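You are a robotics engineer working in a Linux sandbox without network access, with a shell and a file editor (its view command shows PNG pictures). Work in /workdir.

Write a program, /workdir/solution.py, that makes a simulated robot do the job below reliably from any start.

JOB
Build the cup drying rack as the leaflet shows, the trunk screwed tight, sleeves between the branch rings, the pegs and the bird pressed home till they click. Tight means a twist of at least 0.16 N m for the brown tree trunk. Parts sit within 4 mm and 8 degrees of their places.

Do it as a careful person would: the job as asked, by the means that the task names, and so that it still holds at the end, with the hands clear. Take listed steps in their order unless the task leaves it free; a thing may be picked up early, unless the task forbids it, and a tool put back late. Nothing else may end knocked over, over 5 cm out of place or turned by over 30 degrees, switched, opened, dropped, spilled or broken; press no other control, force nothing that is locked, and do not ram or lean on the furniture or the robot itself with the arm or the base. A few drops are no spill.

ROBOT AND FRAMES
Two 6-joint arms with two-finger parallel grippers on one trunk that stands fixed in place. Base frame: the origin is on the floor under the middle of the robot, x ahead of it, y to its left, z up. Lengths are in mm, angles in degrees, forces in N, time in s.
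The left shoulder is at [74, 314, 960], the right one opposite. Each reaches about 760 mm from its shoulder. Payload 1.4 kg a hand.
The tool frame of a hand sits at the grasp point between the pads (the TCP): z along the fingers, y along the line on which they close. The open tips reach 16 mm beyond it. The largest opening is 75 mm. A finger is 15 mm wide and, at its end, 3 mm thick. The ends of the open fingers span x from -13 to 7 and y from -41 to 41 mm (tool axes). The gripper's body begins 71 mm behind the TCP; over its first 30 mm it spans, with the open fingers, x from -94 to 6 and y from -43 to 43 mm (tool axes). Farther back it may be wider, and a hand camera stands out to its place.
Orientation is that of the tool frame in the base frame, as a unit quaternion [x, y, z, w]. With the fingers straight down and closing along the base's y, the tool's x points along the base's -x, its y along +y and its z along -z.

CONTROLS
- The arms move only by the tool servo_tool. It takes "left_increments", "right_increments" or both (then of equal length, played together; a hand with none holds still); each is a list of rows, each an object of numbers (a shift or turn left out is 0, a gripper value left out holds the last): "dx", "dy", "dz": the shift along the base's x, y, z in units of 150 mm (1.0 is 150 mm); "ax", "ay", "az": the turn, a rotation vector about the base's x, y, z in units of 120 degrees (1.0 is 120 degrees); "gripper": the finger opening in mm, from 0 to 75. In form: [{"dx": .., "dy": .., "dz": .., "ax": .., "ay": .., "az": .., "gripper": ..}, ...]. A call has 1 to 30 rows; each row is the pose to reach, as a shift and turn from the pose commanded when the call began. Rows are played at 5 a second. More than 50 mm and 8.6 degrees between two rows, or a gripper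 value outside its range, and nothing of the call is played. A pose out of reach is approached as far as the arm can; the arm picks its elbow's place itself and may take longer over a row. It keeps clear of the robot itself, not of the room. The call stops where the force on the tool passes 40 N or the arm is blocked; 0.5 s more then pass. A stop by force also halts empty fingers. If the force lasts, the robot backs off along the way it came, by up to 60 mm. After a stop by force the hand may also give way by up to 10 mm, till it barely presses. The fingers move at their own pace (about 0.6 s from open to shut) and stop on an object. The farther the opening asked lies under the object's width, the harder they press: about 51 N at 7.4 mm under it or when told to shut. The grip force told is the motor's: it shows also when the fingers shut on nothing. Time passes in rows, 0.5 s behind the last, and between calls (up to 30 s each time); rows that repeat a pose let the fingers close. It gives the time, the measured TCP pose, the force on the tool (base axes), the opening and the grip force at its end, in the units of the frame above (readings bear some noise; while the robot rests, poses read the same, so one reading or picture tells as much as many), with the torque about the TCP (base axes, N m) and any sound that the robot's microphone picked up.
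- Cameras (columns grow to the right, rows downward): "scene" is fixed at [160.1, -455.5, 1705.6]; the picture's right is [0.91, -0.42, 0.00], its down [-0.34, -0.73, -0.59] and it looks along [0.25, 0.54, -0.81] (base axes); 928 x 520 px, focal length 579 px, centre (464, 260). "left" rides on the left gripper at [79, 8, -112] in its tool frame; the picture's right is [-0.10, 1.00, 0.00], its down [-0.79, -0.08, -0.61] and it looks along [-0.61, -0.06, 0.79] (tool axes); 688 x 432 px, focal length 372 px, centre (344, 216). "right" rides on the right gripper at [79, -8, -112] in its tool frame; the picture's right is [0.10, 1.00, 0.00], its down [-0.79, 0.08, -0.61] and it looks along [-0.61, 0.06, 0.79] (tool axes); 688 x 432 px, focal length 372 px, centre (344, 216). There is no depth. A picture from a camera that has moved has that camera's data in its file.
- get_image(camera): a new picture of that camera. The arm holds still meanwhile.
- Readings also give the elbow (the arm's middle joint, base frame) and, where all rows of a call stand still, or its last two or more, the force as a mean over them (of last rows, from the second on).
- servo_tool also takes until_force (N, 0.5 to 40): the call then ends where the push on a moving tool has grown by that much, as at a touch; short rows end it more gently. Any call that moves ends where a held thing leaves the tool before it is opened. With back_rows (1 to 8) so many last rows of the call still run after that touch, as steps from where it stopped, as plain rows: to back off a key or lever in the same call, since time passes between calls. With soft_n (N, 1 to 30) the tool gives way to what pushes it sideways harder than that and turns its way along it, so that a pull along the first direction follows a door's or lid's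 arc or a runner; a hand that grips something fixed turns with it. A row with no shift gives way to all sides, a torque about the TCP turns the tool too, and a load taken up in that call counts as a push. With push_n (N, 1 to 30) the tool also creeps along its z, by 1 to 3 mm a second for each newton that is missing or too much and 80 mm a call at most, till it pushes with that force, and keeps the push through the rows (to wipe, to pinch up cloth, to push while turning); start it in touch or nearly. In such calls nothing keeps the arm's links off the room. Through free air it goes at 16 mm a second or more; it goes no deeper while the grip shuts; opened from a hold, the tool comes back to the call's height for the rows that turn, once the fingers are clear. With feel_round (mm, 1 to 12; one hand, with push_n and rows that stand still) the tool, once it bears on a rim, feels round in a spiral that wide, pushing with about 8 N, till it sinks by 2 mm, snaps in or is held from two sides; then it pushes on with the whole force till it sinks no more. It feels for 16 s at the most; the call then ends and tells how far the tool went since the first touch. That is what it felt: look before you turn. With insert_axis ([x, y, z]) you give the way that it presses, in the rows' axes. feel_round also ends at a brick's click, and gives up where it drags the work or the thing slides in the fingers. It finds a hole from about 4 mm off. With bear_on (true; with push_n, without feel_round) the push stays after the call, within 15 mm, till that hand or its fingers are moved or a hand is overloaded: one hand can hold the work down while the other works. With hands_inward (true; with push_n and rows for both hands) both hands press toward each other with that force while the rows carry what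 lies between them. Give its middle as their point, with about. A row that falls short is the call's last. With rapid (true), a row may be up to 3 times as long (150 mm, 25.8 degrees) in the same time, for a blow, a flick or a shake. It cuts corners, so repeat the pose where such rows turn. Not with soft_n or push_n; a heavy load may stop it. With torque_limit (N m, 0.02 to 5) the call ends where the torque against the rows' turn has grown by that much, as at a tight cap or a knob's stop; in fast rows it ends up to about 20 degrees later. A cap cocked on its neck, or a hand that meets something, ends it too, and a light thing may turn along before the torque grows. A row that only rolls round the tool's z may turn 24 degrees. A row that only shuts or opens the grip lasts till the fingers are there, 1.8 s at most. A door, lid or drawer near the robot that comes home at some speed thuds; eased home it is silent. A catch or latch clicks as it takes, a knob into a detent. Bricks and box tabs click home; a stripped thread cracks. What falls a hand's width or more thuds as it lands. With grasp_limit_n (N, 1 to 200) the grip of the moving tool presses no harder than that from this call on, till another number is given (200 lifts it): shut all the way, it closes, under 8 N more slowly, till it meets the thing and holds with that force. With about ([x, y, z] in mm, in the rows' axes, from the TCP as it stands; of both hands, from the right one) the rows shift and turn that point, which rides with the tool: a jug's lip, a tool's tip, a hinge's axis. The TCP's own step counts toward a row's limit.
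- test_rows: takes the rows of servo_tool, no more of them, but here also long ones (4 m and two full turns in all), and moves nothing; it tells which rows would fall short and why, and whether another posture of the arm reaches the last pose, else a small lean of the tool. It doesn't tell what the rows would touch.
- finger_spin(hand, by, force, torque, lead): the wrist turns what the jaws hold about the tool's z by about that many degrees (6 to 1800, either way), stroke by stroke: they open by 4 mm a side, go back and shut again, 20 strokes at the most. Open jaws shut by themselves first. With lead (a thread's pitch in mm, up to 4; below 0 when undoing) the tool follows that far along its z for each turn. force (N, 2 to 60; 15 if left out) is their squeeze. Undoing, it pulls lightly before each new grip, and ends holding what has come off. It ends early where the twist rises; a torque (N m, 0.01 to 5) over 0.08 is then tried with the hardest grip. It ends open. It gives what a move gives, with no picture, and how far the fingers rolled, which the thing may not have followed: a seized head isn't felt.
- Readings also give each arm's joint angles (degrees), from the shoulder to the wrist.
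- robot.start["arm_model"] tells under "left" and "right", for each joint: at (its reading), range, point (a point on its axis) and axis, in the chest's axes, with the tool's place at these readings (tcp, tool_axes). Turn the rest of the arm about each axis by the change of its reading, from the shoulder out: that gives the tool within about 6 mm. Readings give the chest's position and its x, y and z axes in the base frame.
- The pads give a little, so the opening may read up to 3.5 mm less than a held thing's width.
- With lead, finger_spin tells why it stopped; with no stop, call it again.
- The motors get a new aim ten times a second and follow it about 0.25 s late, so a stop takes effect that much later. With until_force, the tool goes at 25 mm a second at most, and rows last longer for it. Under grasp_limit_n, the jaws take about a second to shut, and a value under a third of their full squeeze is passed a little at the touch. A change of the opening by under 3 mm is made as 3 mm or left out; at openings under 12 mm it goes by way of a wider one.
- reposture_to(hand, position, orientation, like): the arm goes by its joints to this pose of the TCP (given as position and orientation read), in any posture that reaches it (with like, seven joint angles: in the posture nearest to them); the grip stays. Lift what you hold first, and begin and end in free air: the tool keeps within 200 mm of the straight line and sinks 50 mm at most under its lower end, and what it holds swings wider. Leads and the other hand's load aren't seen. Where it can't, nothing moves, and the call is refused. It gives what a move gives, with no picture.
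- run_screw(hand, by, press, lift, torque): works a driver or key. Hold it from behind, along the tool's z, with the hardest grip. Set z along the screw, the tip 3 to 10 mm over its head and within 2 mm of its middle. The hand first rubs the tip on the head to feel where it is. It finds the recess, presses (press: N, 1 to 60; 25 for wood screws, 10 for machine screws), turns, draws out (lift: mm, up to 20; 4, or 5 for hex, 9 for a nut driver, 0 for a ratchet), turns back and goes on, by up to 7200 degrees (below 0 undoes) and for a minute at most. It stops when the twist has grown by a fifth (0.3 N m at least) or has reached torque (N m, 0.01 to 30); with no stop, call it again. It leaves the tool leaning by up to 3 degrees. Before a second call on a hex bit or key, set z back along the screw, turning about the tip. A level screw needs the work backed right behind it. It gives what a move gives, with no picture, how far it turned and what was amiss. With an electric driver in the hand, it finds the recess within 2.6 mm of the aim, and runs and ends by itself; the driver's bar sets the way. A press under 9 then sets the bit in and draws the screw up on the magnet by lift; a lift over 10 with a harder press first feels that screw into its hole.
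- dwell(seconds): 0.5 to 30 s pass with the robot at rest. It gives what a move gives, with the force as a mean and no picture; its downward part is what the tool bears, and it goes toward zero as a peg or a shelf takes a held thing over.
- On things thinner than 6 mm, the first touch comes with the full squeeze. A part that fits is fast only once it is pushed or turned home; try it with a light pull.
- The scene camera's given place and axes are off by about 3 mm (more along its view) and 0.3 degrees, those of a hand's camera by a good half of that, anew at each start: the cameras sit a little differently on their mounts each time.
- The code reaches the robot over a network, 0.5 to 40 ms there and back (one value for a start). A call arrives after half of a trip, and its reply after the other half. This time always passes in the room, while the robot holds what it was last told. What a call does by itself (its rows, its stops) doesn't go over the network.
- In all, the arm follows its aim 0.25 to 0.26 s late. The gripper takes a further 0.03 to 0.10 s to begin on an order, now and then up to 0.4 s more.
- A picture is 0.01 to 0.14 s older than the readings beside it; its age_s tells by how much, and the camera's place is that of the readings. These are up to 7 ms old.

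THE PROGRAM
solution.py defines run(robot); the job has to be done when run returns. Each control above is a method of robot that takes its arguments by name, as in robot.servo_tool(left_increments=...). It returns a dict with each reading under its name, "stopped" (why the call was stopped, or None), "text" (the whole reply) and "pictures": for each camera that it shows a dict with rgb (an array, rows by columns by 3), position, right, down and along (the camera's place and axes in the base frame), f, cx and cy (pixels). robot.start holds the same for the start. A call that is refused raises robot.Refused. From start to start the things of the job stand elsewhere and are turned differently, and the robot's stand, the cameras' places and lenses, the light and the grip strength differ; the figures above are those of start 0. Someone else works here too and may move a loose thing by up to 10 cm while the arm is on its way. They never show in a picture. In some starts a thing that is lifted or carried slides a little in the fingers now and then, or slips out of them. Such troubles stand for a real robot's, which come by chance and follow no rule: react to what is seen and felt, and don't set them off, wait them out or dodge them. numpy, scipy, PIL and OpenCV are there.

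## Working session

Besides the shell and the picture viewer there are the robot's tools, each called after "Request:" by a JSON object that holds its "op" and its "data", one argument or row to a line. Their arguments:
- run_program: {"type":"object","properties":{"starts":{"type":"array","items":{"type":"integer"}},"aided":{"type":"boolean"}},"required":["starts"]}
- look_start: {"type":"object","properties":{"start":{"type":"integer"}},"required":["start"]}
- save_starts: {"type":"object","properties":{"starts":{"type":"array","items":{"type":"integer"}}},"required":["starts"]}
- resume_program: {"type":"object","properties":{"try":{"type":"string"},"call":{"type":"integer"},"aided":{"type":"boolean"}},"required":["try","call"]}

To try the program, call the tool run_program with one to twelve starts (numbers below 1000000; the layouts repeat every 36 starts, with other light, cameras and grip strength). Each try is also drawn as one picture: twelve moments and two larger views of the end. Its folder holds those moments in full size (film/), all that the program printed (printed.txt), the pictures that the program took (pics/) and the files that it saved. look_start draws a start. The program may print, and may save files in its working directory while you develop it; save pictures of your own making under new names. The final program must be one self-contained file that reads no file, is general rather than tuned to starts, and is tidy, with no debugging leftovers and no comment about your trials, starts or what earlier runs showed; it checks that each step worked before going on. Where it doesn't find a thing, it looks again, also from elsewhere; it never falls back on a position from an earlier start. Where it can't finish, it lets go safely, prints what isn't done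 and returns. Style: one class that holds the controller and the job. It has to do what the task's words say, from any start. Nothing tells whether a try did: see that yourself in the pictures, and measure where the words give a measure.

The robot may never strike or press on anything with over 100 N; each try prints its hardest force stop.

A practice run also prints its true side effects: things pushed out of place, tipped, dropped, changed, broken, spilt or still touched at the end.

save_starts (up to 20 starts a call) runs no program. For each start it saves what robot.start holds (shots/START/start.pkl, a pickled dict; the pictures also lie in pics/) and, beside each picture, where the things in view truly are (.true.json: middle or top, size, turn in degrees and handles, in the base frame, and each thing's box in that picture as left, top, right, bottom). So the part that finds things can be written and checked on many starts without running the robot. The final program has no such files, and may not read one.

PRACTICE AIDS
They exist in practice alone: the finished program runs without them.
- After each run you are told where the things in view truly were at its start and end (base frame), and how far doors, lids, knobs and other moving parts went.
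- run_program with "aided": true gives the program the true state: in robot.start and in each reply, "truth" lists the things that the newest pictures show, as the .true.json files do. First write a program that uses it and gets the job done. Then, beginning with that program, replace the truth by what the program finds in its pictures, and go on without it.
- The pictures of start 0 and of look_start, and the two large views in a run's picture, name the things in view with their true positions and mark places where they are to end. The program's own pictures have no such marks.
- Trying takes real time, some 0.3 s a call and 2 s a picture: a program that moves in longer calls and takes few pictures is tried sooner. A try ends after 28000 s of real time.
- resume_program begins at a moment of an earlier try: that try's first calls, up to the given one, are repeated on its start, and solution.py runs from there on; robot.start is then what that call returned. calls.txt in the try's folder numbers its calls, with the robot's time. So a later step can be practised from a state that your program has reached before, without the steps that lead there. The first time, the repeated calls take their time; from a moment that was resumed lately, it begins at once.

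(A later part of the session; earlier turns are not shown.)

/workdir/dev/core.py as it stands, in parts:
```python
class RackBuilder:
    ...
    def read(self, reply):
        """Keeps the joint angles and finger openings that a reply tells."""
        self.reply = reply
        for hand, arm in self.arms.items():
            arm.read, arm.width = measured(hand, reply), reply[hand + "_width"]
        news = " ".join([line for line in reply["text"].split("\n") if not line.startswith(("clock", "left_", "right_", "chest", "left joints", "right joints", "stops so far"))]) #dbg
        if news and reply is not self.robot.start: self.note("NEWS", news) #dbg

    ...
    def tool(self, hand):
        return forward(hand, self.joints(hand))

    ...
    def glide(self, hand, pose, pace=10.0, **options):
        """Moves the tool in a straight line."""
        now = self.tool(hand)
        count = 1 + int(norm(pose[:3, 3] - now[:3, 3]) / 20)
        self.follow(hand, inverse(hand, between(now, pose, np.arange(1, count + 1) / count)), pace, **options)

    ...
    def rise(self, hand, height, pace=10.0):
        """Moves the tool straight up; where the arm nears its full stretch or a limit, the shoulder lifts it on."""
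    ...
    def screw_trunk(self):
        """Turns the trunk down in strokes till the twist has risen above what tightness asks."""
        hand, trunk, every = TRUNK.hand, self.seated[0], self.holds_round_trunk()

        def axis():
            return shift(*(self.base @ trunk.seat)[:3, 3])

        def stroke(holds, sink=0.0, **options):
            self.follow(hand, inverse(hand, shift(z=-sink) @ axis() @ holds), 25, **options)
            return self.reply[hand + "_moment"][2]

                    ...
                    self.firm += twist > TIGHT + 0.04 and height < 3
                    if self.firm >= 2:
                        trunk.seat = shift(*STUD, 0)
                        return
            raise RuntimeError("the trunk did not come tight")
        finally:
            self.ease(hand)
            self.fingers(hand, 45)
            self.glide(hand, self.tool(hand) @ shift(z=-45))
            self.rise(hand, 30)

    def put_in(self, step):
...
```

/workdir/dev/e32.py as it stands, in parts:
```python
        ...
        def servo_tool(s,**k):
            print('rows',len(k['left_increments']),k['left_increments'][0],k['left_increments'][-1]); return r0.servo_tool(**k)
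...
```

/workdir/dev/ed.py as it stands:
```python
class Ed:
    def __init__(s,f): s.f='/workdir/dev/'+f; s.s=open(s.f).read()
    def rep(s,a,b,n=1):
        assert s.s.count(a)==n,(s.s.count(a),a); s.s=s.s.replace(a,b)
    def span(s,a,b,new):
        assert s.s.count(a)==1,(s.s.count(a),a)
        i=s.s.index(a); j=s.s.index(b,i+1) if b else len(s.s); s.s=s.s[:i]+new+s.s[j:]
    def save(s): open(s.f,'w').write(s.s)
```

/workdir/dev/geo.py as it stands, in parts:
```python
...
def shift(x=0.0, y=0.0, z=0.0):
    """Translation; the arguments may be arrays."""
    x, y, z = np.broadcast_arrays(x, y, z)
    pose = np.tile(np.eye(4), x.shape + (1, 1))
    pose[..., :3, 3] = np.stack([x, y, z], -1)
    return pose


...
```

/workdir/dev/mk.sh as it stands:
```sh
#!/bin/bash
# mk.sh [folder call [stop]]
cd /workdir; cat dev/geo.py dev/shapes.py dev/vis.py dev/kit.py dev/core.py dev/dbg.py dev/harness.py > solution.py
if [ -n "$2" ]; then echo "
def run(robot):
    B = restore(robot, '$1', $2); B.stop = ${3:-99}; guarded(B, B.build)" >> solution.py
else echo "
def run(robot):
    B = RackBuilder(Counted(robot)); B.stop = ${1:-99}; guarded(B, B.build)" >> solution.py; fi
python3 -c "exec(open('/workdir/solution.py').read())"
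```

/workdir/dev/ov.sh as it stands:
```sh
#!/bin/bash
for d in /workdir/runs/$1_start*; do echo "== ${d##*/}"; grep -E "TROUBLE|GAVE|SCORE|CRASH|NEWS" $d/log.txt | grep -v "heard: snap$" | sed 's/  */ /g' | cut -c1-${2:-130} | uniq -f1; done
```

```bash
cd /workdir; dev/ov.sh 070 170; for s in 2001 1569 1605 1641 1570 1562; do echo "== $s"; grep -A400 "screw " runs/070_start$s/log.txt | grep -v "twist -\?0.0" | cut -c1-110 | awk '!/trunk [01]/ || NR%4==0'; done
```

```text
== 070_start1562
 216 SCORE 16 BAD ['hoop [309, 194, -4] y32 t0', 'hoop [275, 172, -4] y32 t0', 'hoop [241, 151, -4] y32 t0', 'hoop [207, 130, -4] y32 t0', 'holder [-229, -20, -4] y0 t0',
== 070_start1569
 166 NEWS right hand out of reach, approached as far as the arm can: row 1 (row 1: the arm can't take that pose from this posture; short by 0.0 mm and 4.0 degrees)
 175 NEWS right hand out of reach, approached as far as the arm can: row 1 (row 1: the arm can't take that pose from this posture; short by 0.0 mm and 3.0 degrees)
 301 SCORE 16 BAD ['hoop [269, 236, -4] y41 t0', 'hoop [238, 209, -4] y41 t0', 'hoop [208, 183, -4] y41 t0', 'hoop [178, 157, -4] y41 t0', 'holder [-239, -43, -4] y0 t0',
== 070_start1570
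 253 SCORE 17 BAD ['hoop [239, 135, -4] y33 t0', 'hoop [206, 113, -4] y33 t0', 'holder [-218, -25, -4] y0 t0', 'green [-116, -275, -96] y36 t0', 'sleeve [-275, -209, -110
== 070_start1605
 120 NEWS right hand out of reach, approached as far as the arm can: row 1 (row 1: the arm can't take that pose from this posture; short by 0.0 mm and 3.0 degrees)
 129 NEWS right hand out of reach, approached as far as the arm can: row 1 (row 1: the arm can't take that pose from this posture; short by 0.0 mm and 4.0 degrees)
 291 SCORE 16 BAD ['hoop [266, 251, -4] y43 t0', 'hoop [237, 223, -4] y43 t0', 'hoop [208, 196, -4] y43 t0', 'hoop [178, 169, -4] y43 t0', 'holder [-231, -45, -4] y0 t0',
== 070_start1641
 112 NEWS right hand out of reach, approached as far as the arm can: row 1 (row 1: the arm can't take that pose from this posture; short by 0.0 mm and 4.0 degrees)
 272 SCORE 17 BAD ['hoop [186, 163, -4] y41 t0', 'holder [-232, -38, -4] y0 t0', 'green [-86, -273, -96] y20 t0', 'sleeve [-274, -229, -110] y0 t0', 'orange [-174, -195, 
== 070_start2001
 188 NEWS right hand out of reach, approached as far as the arm can: row 1 (row 1: the arm can't take that pose from this posture; short by 0.0 mm and 4.0 degrees)
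 197 NEWS right hand out of reach, approached as far as the arm can: row 1 (row 1: the arm can't take that pose from this posture; short by 0.0 mm and 3.0 degrees)
 243 SCORE 16 BAD ['hoop [271, 249, -4] y42 t0', 'hoop [242, 222, -4] y42 t0', 'hoop [212, 195, -4] y42 t0', 'hoop [182, 168, -4] y42 t0', 'holder [-232, -39, -4] y0 t0',
== 2001
  87 screw 40.0 104.0 4.753065401203853
 104   trunk 0.93 [13.7 36.7  3.6] yaw 49.5 base 1.00/63 by [ 1.  -0.5 -0.3  0.1 -0.2 -0.1]
 134   trunk 0.95 [14.  36.9  1.7] yaw 52.0 base 1.00/72 by [ 0.8 -0.5 -0.1  0.1 -0.   0.2]
 166   trunk 0.93 [13.9 37.   0.4] yaw 51.9 base 1.00/70 by [ 0.1 -0.4 -0.1  0.  -0.  -0. ]
 188 NEWS right hand out of reach, approached as far as the arm can: row 1 (row 1: the arm can't take that pos
 188 STOP lead [-0.2  1.4  0.6  1.   2.1  2.4] [1.3, 1.4, 1.0]
 197 NEWS right hand out of reach, approached as far as the arm can: row 1 (row 1: the arm can't take that pos
 197 STOP lead [-0.5  0.5  2.6 -0.6  1.6  1.8] [1.2, 3.7, 0.3]
 200   trunk 0.93 [13.9 37.4 -0.7] yaw 43.7 base 1.00/79 by [ 7.2  6.7  0.2  0.  -0.1 -4. ]
 201   miss 12 [-0.4 -0.   1.6  0.4 -0.5 -0.3] [ 40.  61.  37.  54. -32. -46.]
 203     twist 0.10 w 10.7 idle 0.08 [5.7, 5.0, -0.2]
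 204     twist 0.34 w 10.7 idle 0.08 [-6.7, -8.4, -0.6]
 205     twist 0.28 w 10.7 idle 0.08 [-6.2, -9.5, 0.3]
 211   shoulder lift 26 of 30 [55. 59. 31. 65. 28. 44.] [55. 58. 27. 67. 28. 44.]
 214 search base 1.00 387 [461.09  89.52 766.64   0.08  -0.29  25.93]
 214 gap 19.5
 214 base off [ -0.09 -21.52   0.  ] 25.310635575468098
 214 gap 19.5
 214 haul right 7 of 7 tilt 35
 221 hauled, off by [-0.5 -2.3  2.4 -0.2  0.8 -2.2]
 224   miss 12 [-0.3 -0.7 -1.6  0.3 -0.1  0.2] [41. 34. 55. 77. -1. -3.]
 226 search base 1.00 375 [480.06  71.93 766.94  -0.04  -0.34  49.31]
 226 base off [-19.06  -3.93   0.  ] 1.937778887826397
 226 haul right 3 of 3 tilt 35
 233 hauled, off by [ 7.8 -6.8  3.7 -0.4 -2.2 -0.6]
 238 search base 0.99 406 [473.8   69.51 766.7   -0.1   -0.36  48.82]
 238 base off [-12.8   -1.51   0.  ] 2.4220275251286694
 238 CHECKPOINT end t=582
 241   miss 7 [-0.  -0.7 -0.5  0.3  0.   0.1] [42. 34. 46. 84. -1. -3.]
 241   shoulder lift 17 of 40 [42. 37. 47. 85. -0. -0.] [42. 34. 47. 86. -0. -0.]
 243 SCORE 16 BAD ['hoop [271, 249, -4] y42 t0', 'hoop [242, 222, -4] y42 t0', 'hoop [212, 195, -4] y42 t0', '
== 1569
 145 screw 40.0 104.0 6.07825050853545
 162   trunk 0.94 [13.5 36.1  3.2] yaw 48.4 base 1.00/50 by [ 0.5  0.4 -0.3 -0.1  0.1 -0. ]
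 166 NEWS right hand out of reach, approached as far as the arm can: row 1 (row 1: the arm can't take that pos
 166 STOP lead [-0.4  0.5  1.1  1.1  2.1  2. ] [2.7, 4.6, 1.5]
 175 NEWS right hand out of reach, approached as far as the arm can: row 1 (row 1: the arm can't take that pos
 175 STOP lead [-0.4  1.6 -1.2  2.   1.9  1.7] [3.7, 5.2, 2.4]
 179   miss 7 [-0.2  0.7 -1.4 -0.7 -0.  -0.2] [ 41.  61.  34.  56. -34. -52.]
 186   trunk 0.96 [13.8 37.2  1.9] yaw 40.3 base 1.00/53 by [ 1.7  1.  -0.2  0.  -0.  -0.3]
 187   miss 15 [ 0.1  0.3 -2.8  0.2  0.  -0.3] [ 41.  62.  31.  58. -34. -52.]
 189   miss 10 [0.1 0.7 0.4 0.  0.  0.2] [ 41.  63.  34.  57. -34. -52.]
 195   miss 9 [-0.1 -1.   0.3 -0.4  0.  -0.4] [ 41.  61.  34.  57. -34. -52.]
 196   trunk 0.95 [12.6 34.7  3.4] yaw 38.9 base 0.97/28 by [ 1.7 -2.6  0.   0.   0.  -1.4]
 226   trunk 0.98 [13.5 36.2  1.1] yaw 39.1 base 1.00/56 by [-0.1 -0.  -0.1  0.  -0.1  0. ]
 235   miss 9 [ 0.2 -0.1 -1.6  0.9  0.1  0.1] [ 41.  59.  38.  52. -31. -45.]
 250   trunk 1.00 [13.8 36.6  0.1] yaw 39.0 base 1.00/57 by [-0.3 -0.3 -0.2  0.  -0.  -0. ]
 259   miss 7 [ 0.1  0.4 -1.8  0.4 -0.1  0.1] [ 41.  59.  39.  51. -31. -46.]
 271     twist 0.25 w 10.6 idle 0.09 [-5.7, -9.7, 0.8]
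 277     twist 0.21 w 10.6 idle 0.09 [6.4, 4.8, 2.3]
 284 search base 1.00 375 [467.15  90.81 767.25  -0.12  -0.26  37.4 ]
 284 gap 17.5
 284 base off [ -6.15 -20.81   0.  ] 14.03394322544193
 284 haul right 5 of 5 tilt 35
 284 route 3 lack 0 gap 14 [40. 14.] tried 71
 291 hauled, off by [ 8.4 -1.1  0.8  0.2 -1.  -2.2]
 296 search base 1.00 397 [471.    79.02 766.92  -0.12  -0.22  49.17]
 296 base off [-10.    -9.02   0.  ] 2.2590311863310717
 296 CHECKPOINT end t=653
 299   shoulder lift 17 of 40 [43. 36. 50. 84. -0. -0.] [43. 33. 50. 84. -0. -0.]
 301 SCORE 16 BAD ['hoop [269, 236, -4] y41 t0', 'hoop [238, 209, -4] y41 t0', 'hoop [208, 183, -4] y41 t0', '
== 1605
 105 screw 40.0 104.0 5.981221313227801
 120 NEWS right hand out of reach, approached as far as the arm can: row 1 (row 1: the arm can't take that pos
 120 STOP lead [-0.7  1.7 -0.4  1.5  1.5  2.2] [2.7, 5.3, 1.7]
 129 NEWS right hand out of reach, approached as far as the arm can: row 1 (row 1: the arm can't take that pos
 129 STOP lead [-0.7  0.8  0.7  1.8  2.3  1.8] [1.0, 3.0, 0.1]
 141   miss 8 [-0.   1.  -0.5  0.8 -0.4 -0.2] [ 41.  63.  33.  55. -31. -45.]
 148   trunk 1.00 [14.  37.7  1.8] yaw 36.4 base 1.00/53 by [ 0.3 -0.6 -1.1 -0.2 -0.2 -0.7]
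 180   trunk 0.94 [17.7 33.8  2. ] yaw 35.8 base 0.28/21 by [ 0.  0. -0. -0. -0. -0.]
 210   trunk 1.00 [13.4 36.   1.4] yaw 35.5 base 1.00/52 by [ 1.2 -1.  -0.2  0.  -0.  -0.4]
 242   trunk 0.99 [13.7 36.3  0.4] yaw 34.7 base 1.00/56 by [ 0.1  0.1 -0.1 -0.  -0.   0. ]
 246     twist 0.11 w 10.6 idle 0.09 [-9.6, -9.9, -0.2]
 247     twist 0.29 w 10.6 idle 0.09 [-5.5, -8.3, 0.9]
 248 NEWS right hand out of reach, approached as far as the arm can: row 1 (row 1: the arm can't take that pos
 248 STOP lead [ 0.   2.3 -2.3  1.9  2.8  2.7] [1.6, 1.9, -0.2]
 254     twist 0.39 w 10.8 idle 0.09 [6.0, 5.3, 2.3]
 261 search base 1.00 384 [474.3  102.07 766.57   0.06  -0.14  30.7 ]
 261 gap 17.5
 261 base off [-13.3  -32.07   0.  ] 20.725683937412583
 261 gap 17.5
 261 haul right 7 of 7 tilt 35
 262   miss 12 [ 0.1 -0.2  1.   1.2 -0.8 -0.7] [40. 54. 67. 24.  3.  4.]
 268 hauled, off by [ 4.3 -3.2  0.4  0.2 -0.4 -2.5]
 271   miss 10 [-0.2 -0.5 -1.5  0.4 -0.   0.2] [41. 35. 53. 78. -2. -3.]
 273 search base 1.00 397 [484.95  75.26 767.11  -0.21  -0.25  48.92]
 273 base off [-23.95  -5.26   0.  ] 2.509124821928509
 273 haul right 3 of 3 tilt 35
 281 hauled, off by [ 4.8 -6.9  1.9  0.1 -1.4 -1. ]
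 286 search base 1.00 404 [472.96  71.08 766.98  -0.31  -0.26  47.99]
 286 base off [-11.96  -1.08   0.  ] 3.4410728176096654
 286 CHECKPOINT end t=691
 289   shoulder lift 17 of 40 [42. 35. 50. 84. -0. -0.] [42. 32. 49. 85. -0. -0.]
 291 SCORE 16 BAD ['hoop [266, 251, -4] y43 t0', 'hoop [237, 223, -4] y43 t0', 'hoop [208, 196, -4] y43 t0', '
== 1641
  97 screw 40.0 104.0 4.765497935749233
 112 NEWS right hand out of reach, approached as far as the arm can: row 1 (row 1: the arm can't take that pos
 112 STOP lead [-0.8  1.7  0.1  1.7  1.6  2.3] [-0.4, -0.3, 0.6]
 119 NEWS right hand out of reach, approached as far as the arm can: row 1 (row 1: the arm can't take that pos
 119 STOP lead [-0.6  1.2  0.4  1.5  2.3  1.9] [4.1, 5.1, 1.7]
 125     twist 0.10 w 10.6 idle 0.06 [3.4, 4.1, 0.0]
 138   trunk 0.99 [14.1 37.   2.3] yaw 38.1 base 1.00/52 by [ 0.9  0.6 -0.3 -0.   0.  -0.6]
 147   miss 24 [-0.1 -0.2 -3.2 -0.  -0.3 -0.2] [ 41.  60.  34.  52. -31. -46.]
 149   miss 9 [ 0.   0.4  0.9 -0.5 -0.2 -0.1] [ 41.  61.  38.  52. -31. -46.]
 156   trunk 0.94 [13.5 36.5  2.2] yaw 38.4 base 1.00/44 by [ 0.9 -0.6 -0.1  0.   0.   0.4]
 188   trunk 0.99 [13.5 36.4  1.2] yaw 37.9 base 1.00/50 by [ 0.1  0.6 -0.1  0.  -0.  -0. ]
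 220   trunk 0.98 [13.9 36.6 -0. ] yaw 37.6 base 1.00/56 by [-0.2  0.3 -0.   0.  -0.  -0.1]
 232     twist 0.27 w 10.6 idle 0.06 [-4.8, -7.0, 0.2]
 233     twist 0.24 w 10.6 idle 0.06 [-6.2, -9.8, 0.0]
 239   shoulder lift 26 of 30 [55. 60. 27. 64. 30. 43.] [55. 61. 21. 66. 30. 43.]
 242 search base 1.00 376 [468.4   96.32 767.14   0.12  -0.14  36.1 ]
 242 gap 17.5
 242 base off [ -9.4  -26.32   0.  ] 15.344473714503891
 242 gap 17.5
 242 haul right 5 of 5 tilt 35
 249 hauled, off by [-0.4 -0.3  0.3 -0.2  0.9 -1.9]
 254 search base 1.00 398 [482.92  75.25 766.63  -0.17  -0.12  49.71]
 254 base off [-23.92  -5.25   0.  ] 1.732891666711538
 254 haul right 3 of 3 tilt 35
 262 hauled, off by [ 3.2 -8.8 -0.6 -0.4 -0.9 -0.7]
 267 search base 1.00 399 [470.47  70.34 766.9   -0.25  -0.24  49.16]
 267 base off [-11.47  -0.34   0.  ] 2.274405428154921
 267 CHECKPOINT end t=644
 270   shoulder lift 11 of 40 [42. 35. 48. 86. -0. -0.] [42. 33. 47. 86. -0. -0.]
 272 SCORE 17 BAD ['hoop [186, 163, -4] y41 t0', 'holder [-232, -38, -4] y0 t0', 'green  [-86, -273, -96] y20 
== 1570
 132 screw 40.0 104.0 3.1396668961313168
 149   trunk 0.88 [14.3 36.   3.2] yaw 56.6 base 1.00/60 by [ 0.8  1.7 -0.2  0.   0.1 -0.5]
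 179   trunk 0.94 [13.7 36.7  1.7] yaw 56.9 base 1.00/66 by [ 1.4 -0.2 -0.1  0.1 -0.   0.2]
 188   miss 10 [ 0.   0.5  0.4  0.8 -0.   0.1] [ 43.  57.  44.  54. -35. -58.]
 196   miss 8 [ 0.1  0.8 -0.1  0.2  0.1 -0.4] [ 43.  56.  45.  53. -35. -58.]
 227   trunk 0.93 [13.6 36.6 -0.1] yaw 57.3 base 1.00/71 by [ 0.1 -0.5 -0.2  0.  -0.   0.1]
 239     twist 0.29 w 10.4 idle 0.10 [-3.8, -7.0, 0.2]
 240     twist 0.39 w 10.4 idle 0.10 [-4.1, -9.7, 0.3]
 245   shoulder lift 30 of 30 [59. 63. 20. 77. 36. 62.] [59. 63. 16. 80. 36. 62.]
 248 search base 1.00 401 [444.45  96.12 768.81   0.13  -0.28  55.87]
 248 gap -1.8749536605677122
 248 base off [-6.45 -6.12  0.  ] -2.4453044864990545
 248 CHECKPOINT end t=615
 251   shoulder lift 11 of 40 [46. 36. 48. 86.  0. -0.] [46. 35. 47. 86.  0. -0.]
 253 SCORE 17 BAD ['hoop [239, 135, -4] y33 t0', 'hoop [206, 113, -4] y33 t0', 'holder [-218, -25, -4] y0 t0',
== 1562
  93 screw 40.0 110.0 3.3163353313852157
 110   trunk 0.92 [13.3 35.6  4.1] yaw 58.7 base 1.00/47 by [ 0.4  0.2 -0.3 -0.1  0.1  0. ]
 136   trunk 0.88 [13.2 35.7  2.6] yaw 58.3 base 1.00/53 by [ 0.5  0.6 -0.2  0.  -0.  -0. ]
 168   trunk 0.91 [13.1 35.5  1.4] yaw 58.1 base 1.00/54 by [-0.1  0.  -0.2 -0.  -0.  -0.1]
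 197     twist 0.19 w 10.5 idle 0.06 [-4.8, -12.4, -1.1]
 203     twist 0.27 w 10.5 idle 0.06 [6.6, 6.3, 1.9]
 204     twist 0.22 w 10.4 idle 0.06 [-4.3, -7.5, 0.5]
 211 search base 0.99 396 [418.02 127.81 766.94   0.18  -0.38  58.79]
 211 gap 16.114876340800663
 211 base off [-14.02  -5.81   0.  ] -2.0583909796261253
 211 CHECKPOINT end t=556
 214   miss 8 [-0.1 -1.1 -0.2  0.2 -0.   0. ] [49. 33. 47. 86. -2. -1.]
 214   shoulder lift 17 of 40 [51. 37. 47. 86.  0. -0.] [51. 34. 47. 86.  0. -0.]
 216 SCORE 16 BAD ['hoop [309, 194, -4] y32 t0', 'hoop [275, 172, -4] y32 t0', 'hoop [241, 151, -4] y32 t0', '
```

```bash
cd /workdir; sed -n '/^ 17[0-9]/,/^ 214/p' runs/070_start2001/log.txt | cut -c1-150; cat dev/ex.sh; cat dev/e34.py; cat > solution.py <<'EOF'
import numpy as np
from scipy.spatial.transform import Rotation as R
def show(tag, r):
    t=[l for l in r['text'].split('\n') if not l.startswith(('clock','left','right_','chest','right joints','stops so'))]
    print(tag, r['clock'], r['right_position'], r['right_orientation'], r['right_width'], r['right_joint angles'], r['right_moment'], r['stopped'], t)
def run(robot):
    show('start', robot.start)
    z=dict(dx=0.0,dy=0.0,dz=0.0,ax=0.0,ay=0.0,az=0.0)
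    print(robot.test_rows(right_increments=[z]*4)['text'])
    print(robot.test_rows(right_increments=[dict(z,gripper=45.0)]*4)['text'])
    show('still', robot.servo_tool(right_increments=[z]*4))
    show('open', robot.servo_tool(right_increments=[dict(z,gripper=45.0)]*4))
    show('still', robot.servo_tool(right_increments=[z]*4))
    show('still', robot.servo_tool(right_increments=[z]*4))
EOF
```

```text
 170     twist 0.04 w 10.7 idle 0.08 [-6.9, -7.7, 0.9]
 171     twist 0.05 w 10.7 idle 0.08 [-6.1, -8.9, 0.3]
 174   trunk 0.90 [13.9 37.1  0.1] yaw 51.9 base 1.00/75 by [ 0.3  0.  -0.1  0.  -0.  -0.1]
 177     twist 0.01 w 10.4 idle 0.08 [4.0, 4.5, 0.7]
 178     twist 0.02 w 10.4 idle 0.08 [-6.6, -7.3, 1.2]
 179     twist 0.04 w 10.4 idle 0.08 [-6.6, -9.2, -0.3]
 182   trunk 0.93 [14.  37.1 -0.2] yaw 50.9 base 1.00/74 by [ 1.1  1.6 -0.   0.  -0.  -1. ]
 185     twist 0.00 w 10.4 idle 0.08 [4.4, 4.2, 0.8]
 186     twist 0.00 w 10.4 idle 0.08 [-5.6, -6.2, -0.1]
 187     twist 0.03 w 10.4 idle 0.08 [-5.5, -6.5, -0.1]
 188 NEWS right hand out of reach, approached as far as the arm can: row 1 (row 1: the arm can't take that pose from this posture; short by 0.0 mm and
 188 STOP lead [-0.2  1.4  0.6  1.   2.1  2.4] [1.3, 1.4, 1.0]
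 191   trunk 0.93 [14.  37.4 -0.6] yaw 47.7 base 1.00/90 by [ 5.2  5.9 -0.2  0.  -0.  -3.2]
 194     twist -0.04 w 10.7 idle 0.08 [3.8, 3.3, 0.7]
 195     twist 0.02 w 10.7 idle 0.08 [-5.6, -4.9, -0.3]
 196     twist 0.04 w 10.4 idle 0.08 [-5.6, -5.9, 0.2]
 197 NEWS right hand out of reach, approached as far as the arm can: row 1 (row 1: the arm can't take that pose from this posture; short by 0.0 mm and
 197 STOP lead [-0.5  0.5  2.6 -0.6  1.6  1.8] [1.2, 3.7, 0.3]
 200   trunk 0.93 [13.9 37.4 -0.7] yaw 43.7 base 1.00/79 by [ 7.2  6.7  0.2  0.  -0.1 -4. ]
 201   miss 12 [-0.4 -0.   1.6  0.4 -0.5 -0.3] [ 40.  61.  37.  54. -32. -46.]
 203     twist 0.10 w 10.7 idle 0.08 [5.7, 5.0, -0.2]
 204     twist 0.34 w 10.7 idle 0.08 [-6.7, -8.4, -0.6]
 205     twist 0.28 w 10.7 idle 0.08 [-6.2, -9.5, 0.3]
 211   shoulder lift 26 of 30 [55. 59. 31. 65. 28. 44.] [55. 58. 27. 67. 28. 44.]
 214 search base 1.00 387 [461.09  89.52 766.64   0.08  -0.29  25.93]
#!/bin/bash
# ex.sh file folder call : experiment on a restored state
cd /workdir; cat dev/geo.py dev/shapes.py dev/vis.py dev/kit.py dev/core.py dev/dbg.py dev/harness.py $1 > solution.py
echo "
def run(robot):
    B = restore(robot, '$2', $3); guarded(B, lambda: exp(B))" >> solution.py
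python3 -c "exec(open('/workdir/solution.py').read())"

def exp(B):
    dice=np.random.default_rng(1)
    for hand in HANDS:
        arm=B.arms[hand]
        B.active=hand
        B.follow(hand,[(0,20,90,50,0,0)])
        for k in range(45):
            B.steady(hand)
            home=np.array([0,30,80,45,0,0.])
            B.send(hand,[home+dice.uniform(-1,1,6)*(10,10,15,15,20,20)])
            sg=dice.choice([-1,1]); d=np.array([dice.choice([-1,1]),sg,sg*dice.choice([1,1,-1]),sg,dice.choice([-1,1]),dice.choice([-1,1])])*4.0
            B.send(hand,[arm.aim+d]*3)
            a=arm.aim.copy(); r0=arm.read.copy()
            e=to_vector(inv(forward(hand,r0))@forward(hand,a))
            B.read(B.robot.servo_tool(**{hand+'_increments':[{'gripper':20.+30*(k%2)}]*4}))
            t=re.search(r'short by[^)]*',B.reply['text'])
            print(hand,'pos %.1f rot %.2f'%(norm(e[:3]),norm(e[3:])),(a-r0).round(1),'moved',(arm.read-r0).round(1),t and t.group(0))
        B.follow(hand,[(40 if hand=='left' else -40,5,100,70,0,0)])
```

Request:
{"op": "resume_program", "data": {
  "try": "070_start2001",
  "call": 187
}}

```text
start 2001: the program ran to its end; ended at 407 s after 6 calls; force stops 0; side effects: none; picture: runs/071_start2001/film.png
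truly, at the start (base frame, mm): green rack base middle [520.0, 39.0, 763.0], turned 11.0 degrees; white plate hoop middle [456.0, 410.0, 784.0], turned -90.0 degrees; white plate hoop middle [456.0, 370.0, 784.0], turned -90.0 degrees; white plate hoop middle [456.0, 330.0, 784.0], turned -90.0 degrees; white plate hoop middle [456.0, 290.0, 784.0], turned -90.0 degrees; blue spoon holder middle [399.0, -154.0, 775.0], turned 94.0 degrees; large green branch ring middle [609.0, -143.0, 762.0], turned -111.0 degrees; brown trunk sleeve middle [452.0, -256.0, 759.0], turned 94.0 degrees; medium orange branch ring middle [492.0, -158.0, 762.0], turned 94.0 degrees; brown trunk sleeve middle [456.0, -311.0, 759.0], turned 94.0 degrees; small pink branch ring middle [524.0, -277.0, 762.0], turned 94.0 degrees; short yellow peg middle [576.0, 425.0, 780.0], turned 90.0 degrees; short yellow peg middle [576.0, 375.0, 780.0], turned 90.0 degrees; short yellow peg middle [576.0, 325.0, 780.0], turned 90.0 degrees; short yellow peg middle [576.0, 275.0, 780.0], turned 90.0 degrees; tall teal peg middle [626.0, 425.0, 803.0], turned 90.0 degrees
truly, at the end (base frame, mm): green rack base middle [481.0, 79.0, 763.0], turned 47.0 degrees; white plate hoop middle [456.0, 410.0, 784.0], turned -90.0 degrees; white plate hoop middle [456.0, 370.0, 784.0], turned -90.0 degrees; white plate hoop middle [456.0, 330.0, 784.0], turned -90.0 degrees; white plate hoop middle [456.0, 290.0, 784.0], turned -90.0 degrees; blue spoon holder middle [399.0, -154.0, 775.0], turned 94.0 degrees; large green branch ring middle [609.0, -143.0, 762.0], turned -111.0 degrees; brown trunk sleeve middle [452.0, -256.0, 759.0], turned 94.0 degrees; medium orange branch ring middle [492.0, -158.0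, 762.0], turned 94.0 degrees; brown trunk sleeve middle [456.0, -311.0, 759.0], turned 94.0 degrees; small pink branch ring middle [524.0, -277.0, 762.0], turned 94.0 degrees; short yellow peg middle [576.0, 425.0, 780.0], turned 90.0 degrees; short yellow peg middle [576.0, 375.0, 780.0], turned 90.0 degrees; short yellow peg middle [576.0, 325.0, 780.0], turned 90.0 degrees; short yellow peg middle [576.0, 275.0, 780.0], turned 90.0 degrees; tall teal peg middle [626.0, 425.0, 803.0], turned 90.0 degrees
start 401.4 [460.5, 117.5, 896.3] [0.05, 0.94, -0.008, 0.337] 10.4 [52.0, 63.1, 0.0, 31.3, 61.1, 121.9, 51.0] [-0.34, 0.31, 0.11] None []
every row is in reach
every row is in reach
still 402.8 [460.5, 117.5, 896.2] [0.051, 0.94, -0.008, 0.337] 10.4 [52.0, 63.2, 0.0, 31.3, 61.2, 122.0, 51.1] [-0.32, 0.37, 0.09] None []
open 404.6 [460.1, 119.0, 897.4] [0.049, 0.94, -0.007, 0.338] 45.5 [52.2, 63.2, 0.0, 31.0, 61.2, 122.0, 51.0] [-0.06, 0.02, -0.01] None ["right hand out of reach, approached as far as the arm can: row 1 (row 1: the arm can't take that pose from this posture; short by 0.0 mm and 3.0 degrees)"]
still 405.9 [460.1, 119.0, 897.4] [0.049, 0.94, -0.007, 0.338] 45.5 [52.2, 63.2, 0.0, 31.0, 61.2, 122.0, 51.0] [0.0, -0.02, -0.02] None []
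still 407.3 [460.0, 119.0, 897.3] [0.049, 0.94, -0.007, 0.338] 45.5 [52.2, 63.2, 0.0, 31.0, 61.2, 122.0, 51.0] [0.0, 0.0, 0.03] None []
```

```bash
cd /workdir; python3 - <<'EOF'
import glob,re,numpy as np
R=[];loose=[]
for d in sorted(glob.glob('runs/06[0-8]_start*/log.txt')+glob.glob('runs/070*/log.txt')):
    t=[float(x) for x in re.findall(r'twist (-?[\d.]+) w',open(d).read())]
    if len(t)>10:
        R.append((max(t),t[-4:],d[5:18])); loose+=t[:-6]
R.sort()
print(len(R)); 
for r in R[:12]: print(r)
print(np.percentile([r[0] for r in R],[0,10,50,90,100]), np.percentile(loose,[0,1,10,50,90,99,100]))
EOF
```

```text
42
(0.23, [0.01, 0.03, 0.21, 0.23], '061_start1522')
(0.25, [0.04, 0.06, 0.25, 0.21], '070_start1569')
(0.27, [-0.01, 0.01, 0.27, 0.26], '061_start1519')
(0.27, [0.02, 0.03, 0.27, 0.26], '066_start1529')
(0.27, [0.04, 0.02, 0.27, 0.24], '070_start1641')
(0.27, [0.04, 0.19, 0.27, 0.22], '070_start1562')
(0.28, [-0.01, 0.18, 0.28, 0.26], '066_start1534')
(0.28, [0.01, 0.02, 0.27, 0.28], '061_start1518')
(0.29, [-0.04, -0.02, 0.2, 0.29], '066_start1526')
(0.29, [0.02, 0.02, 0.27, 0.29], '061_start1523')
(0.3, [-0.02, 0.04, 0.3, 0.27], '068_start1539')
(0.3, [0.03, 0.07, 0.3, 0.29], '066_start1525')
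[0.23  0.27  0.34  0.439 0.54 ] [-0.05 -0.03  0.    0.03  0.06  0.08  0.11]
```

```bash
cd /workdir/dev && python3 - <<'EOF'
exec(open('ed.py').read())
e=Ed('core.py')
e.rep('''            self.glide(hand, self.tool(hand) @ shift(z=-45))
            self.rise(hand, 30)
''','''            self.rise(hand, 85)
''')
e.rep('''        """Turns the trunk down in strokes till the twist has risen above what tightness asks."""
''','''        """Turns the trunk down in strokes till the twist has twice risen above what tightness asks."""
        if self.firm >= 2:
            return
''')
e.save()
EOF
cd /workdir; dev/mk.sh
```

```text
(no output)
```

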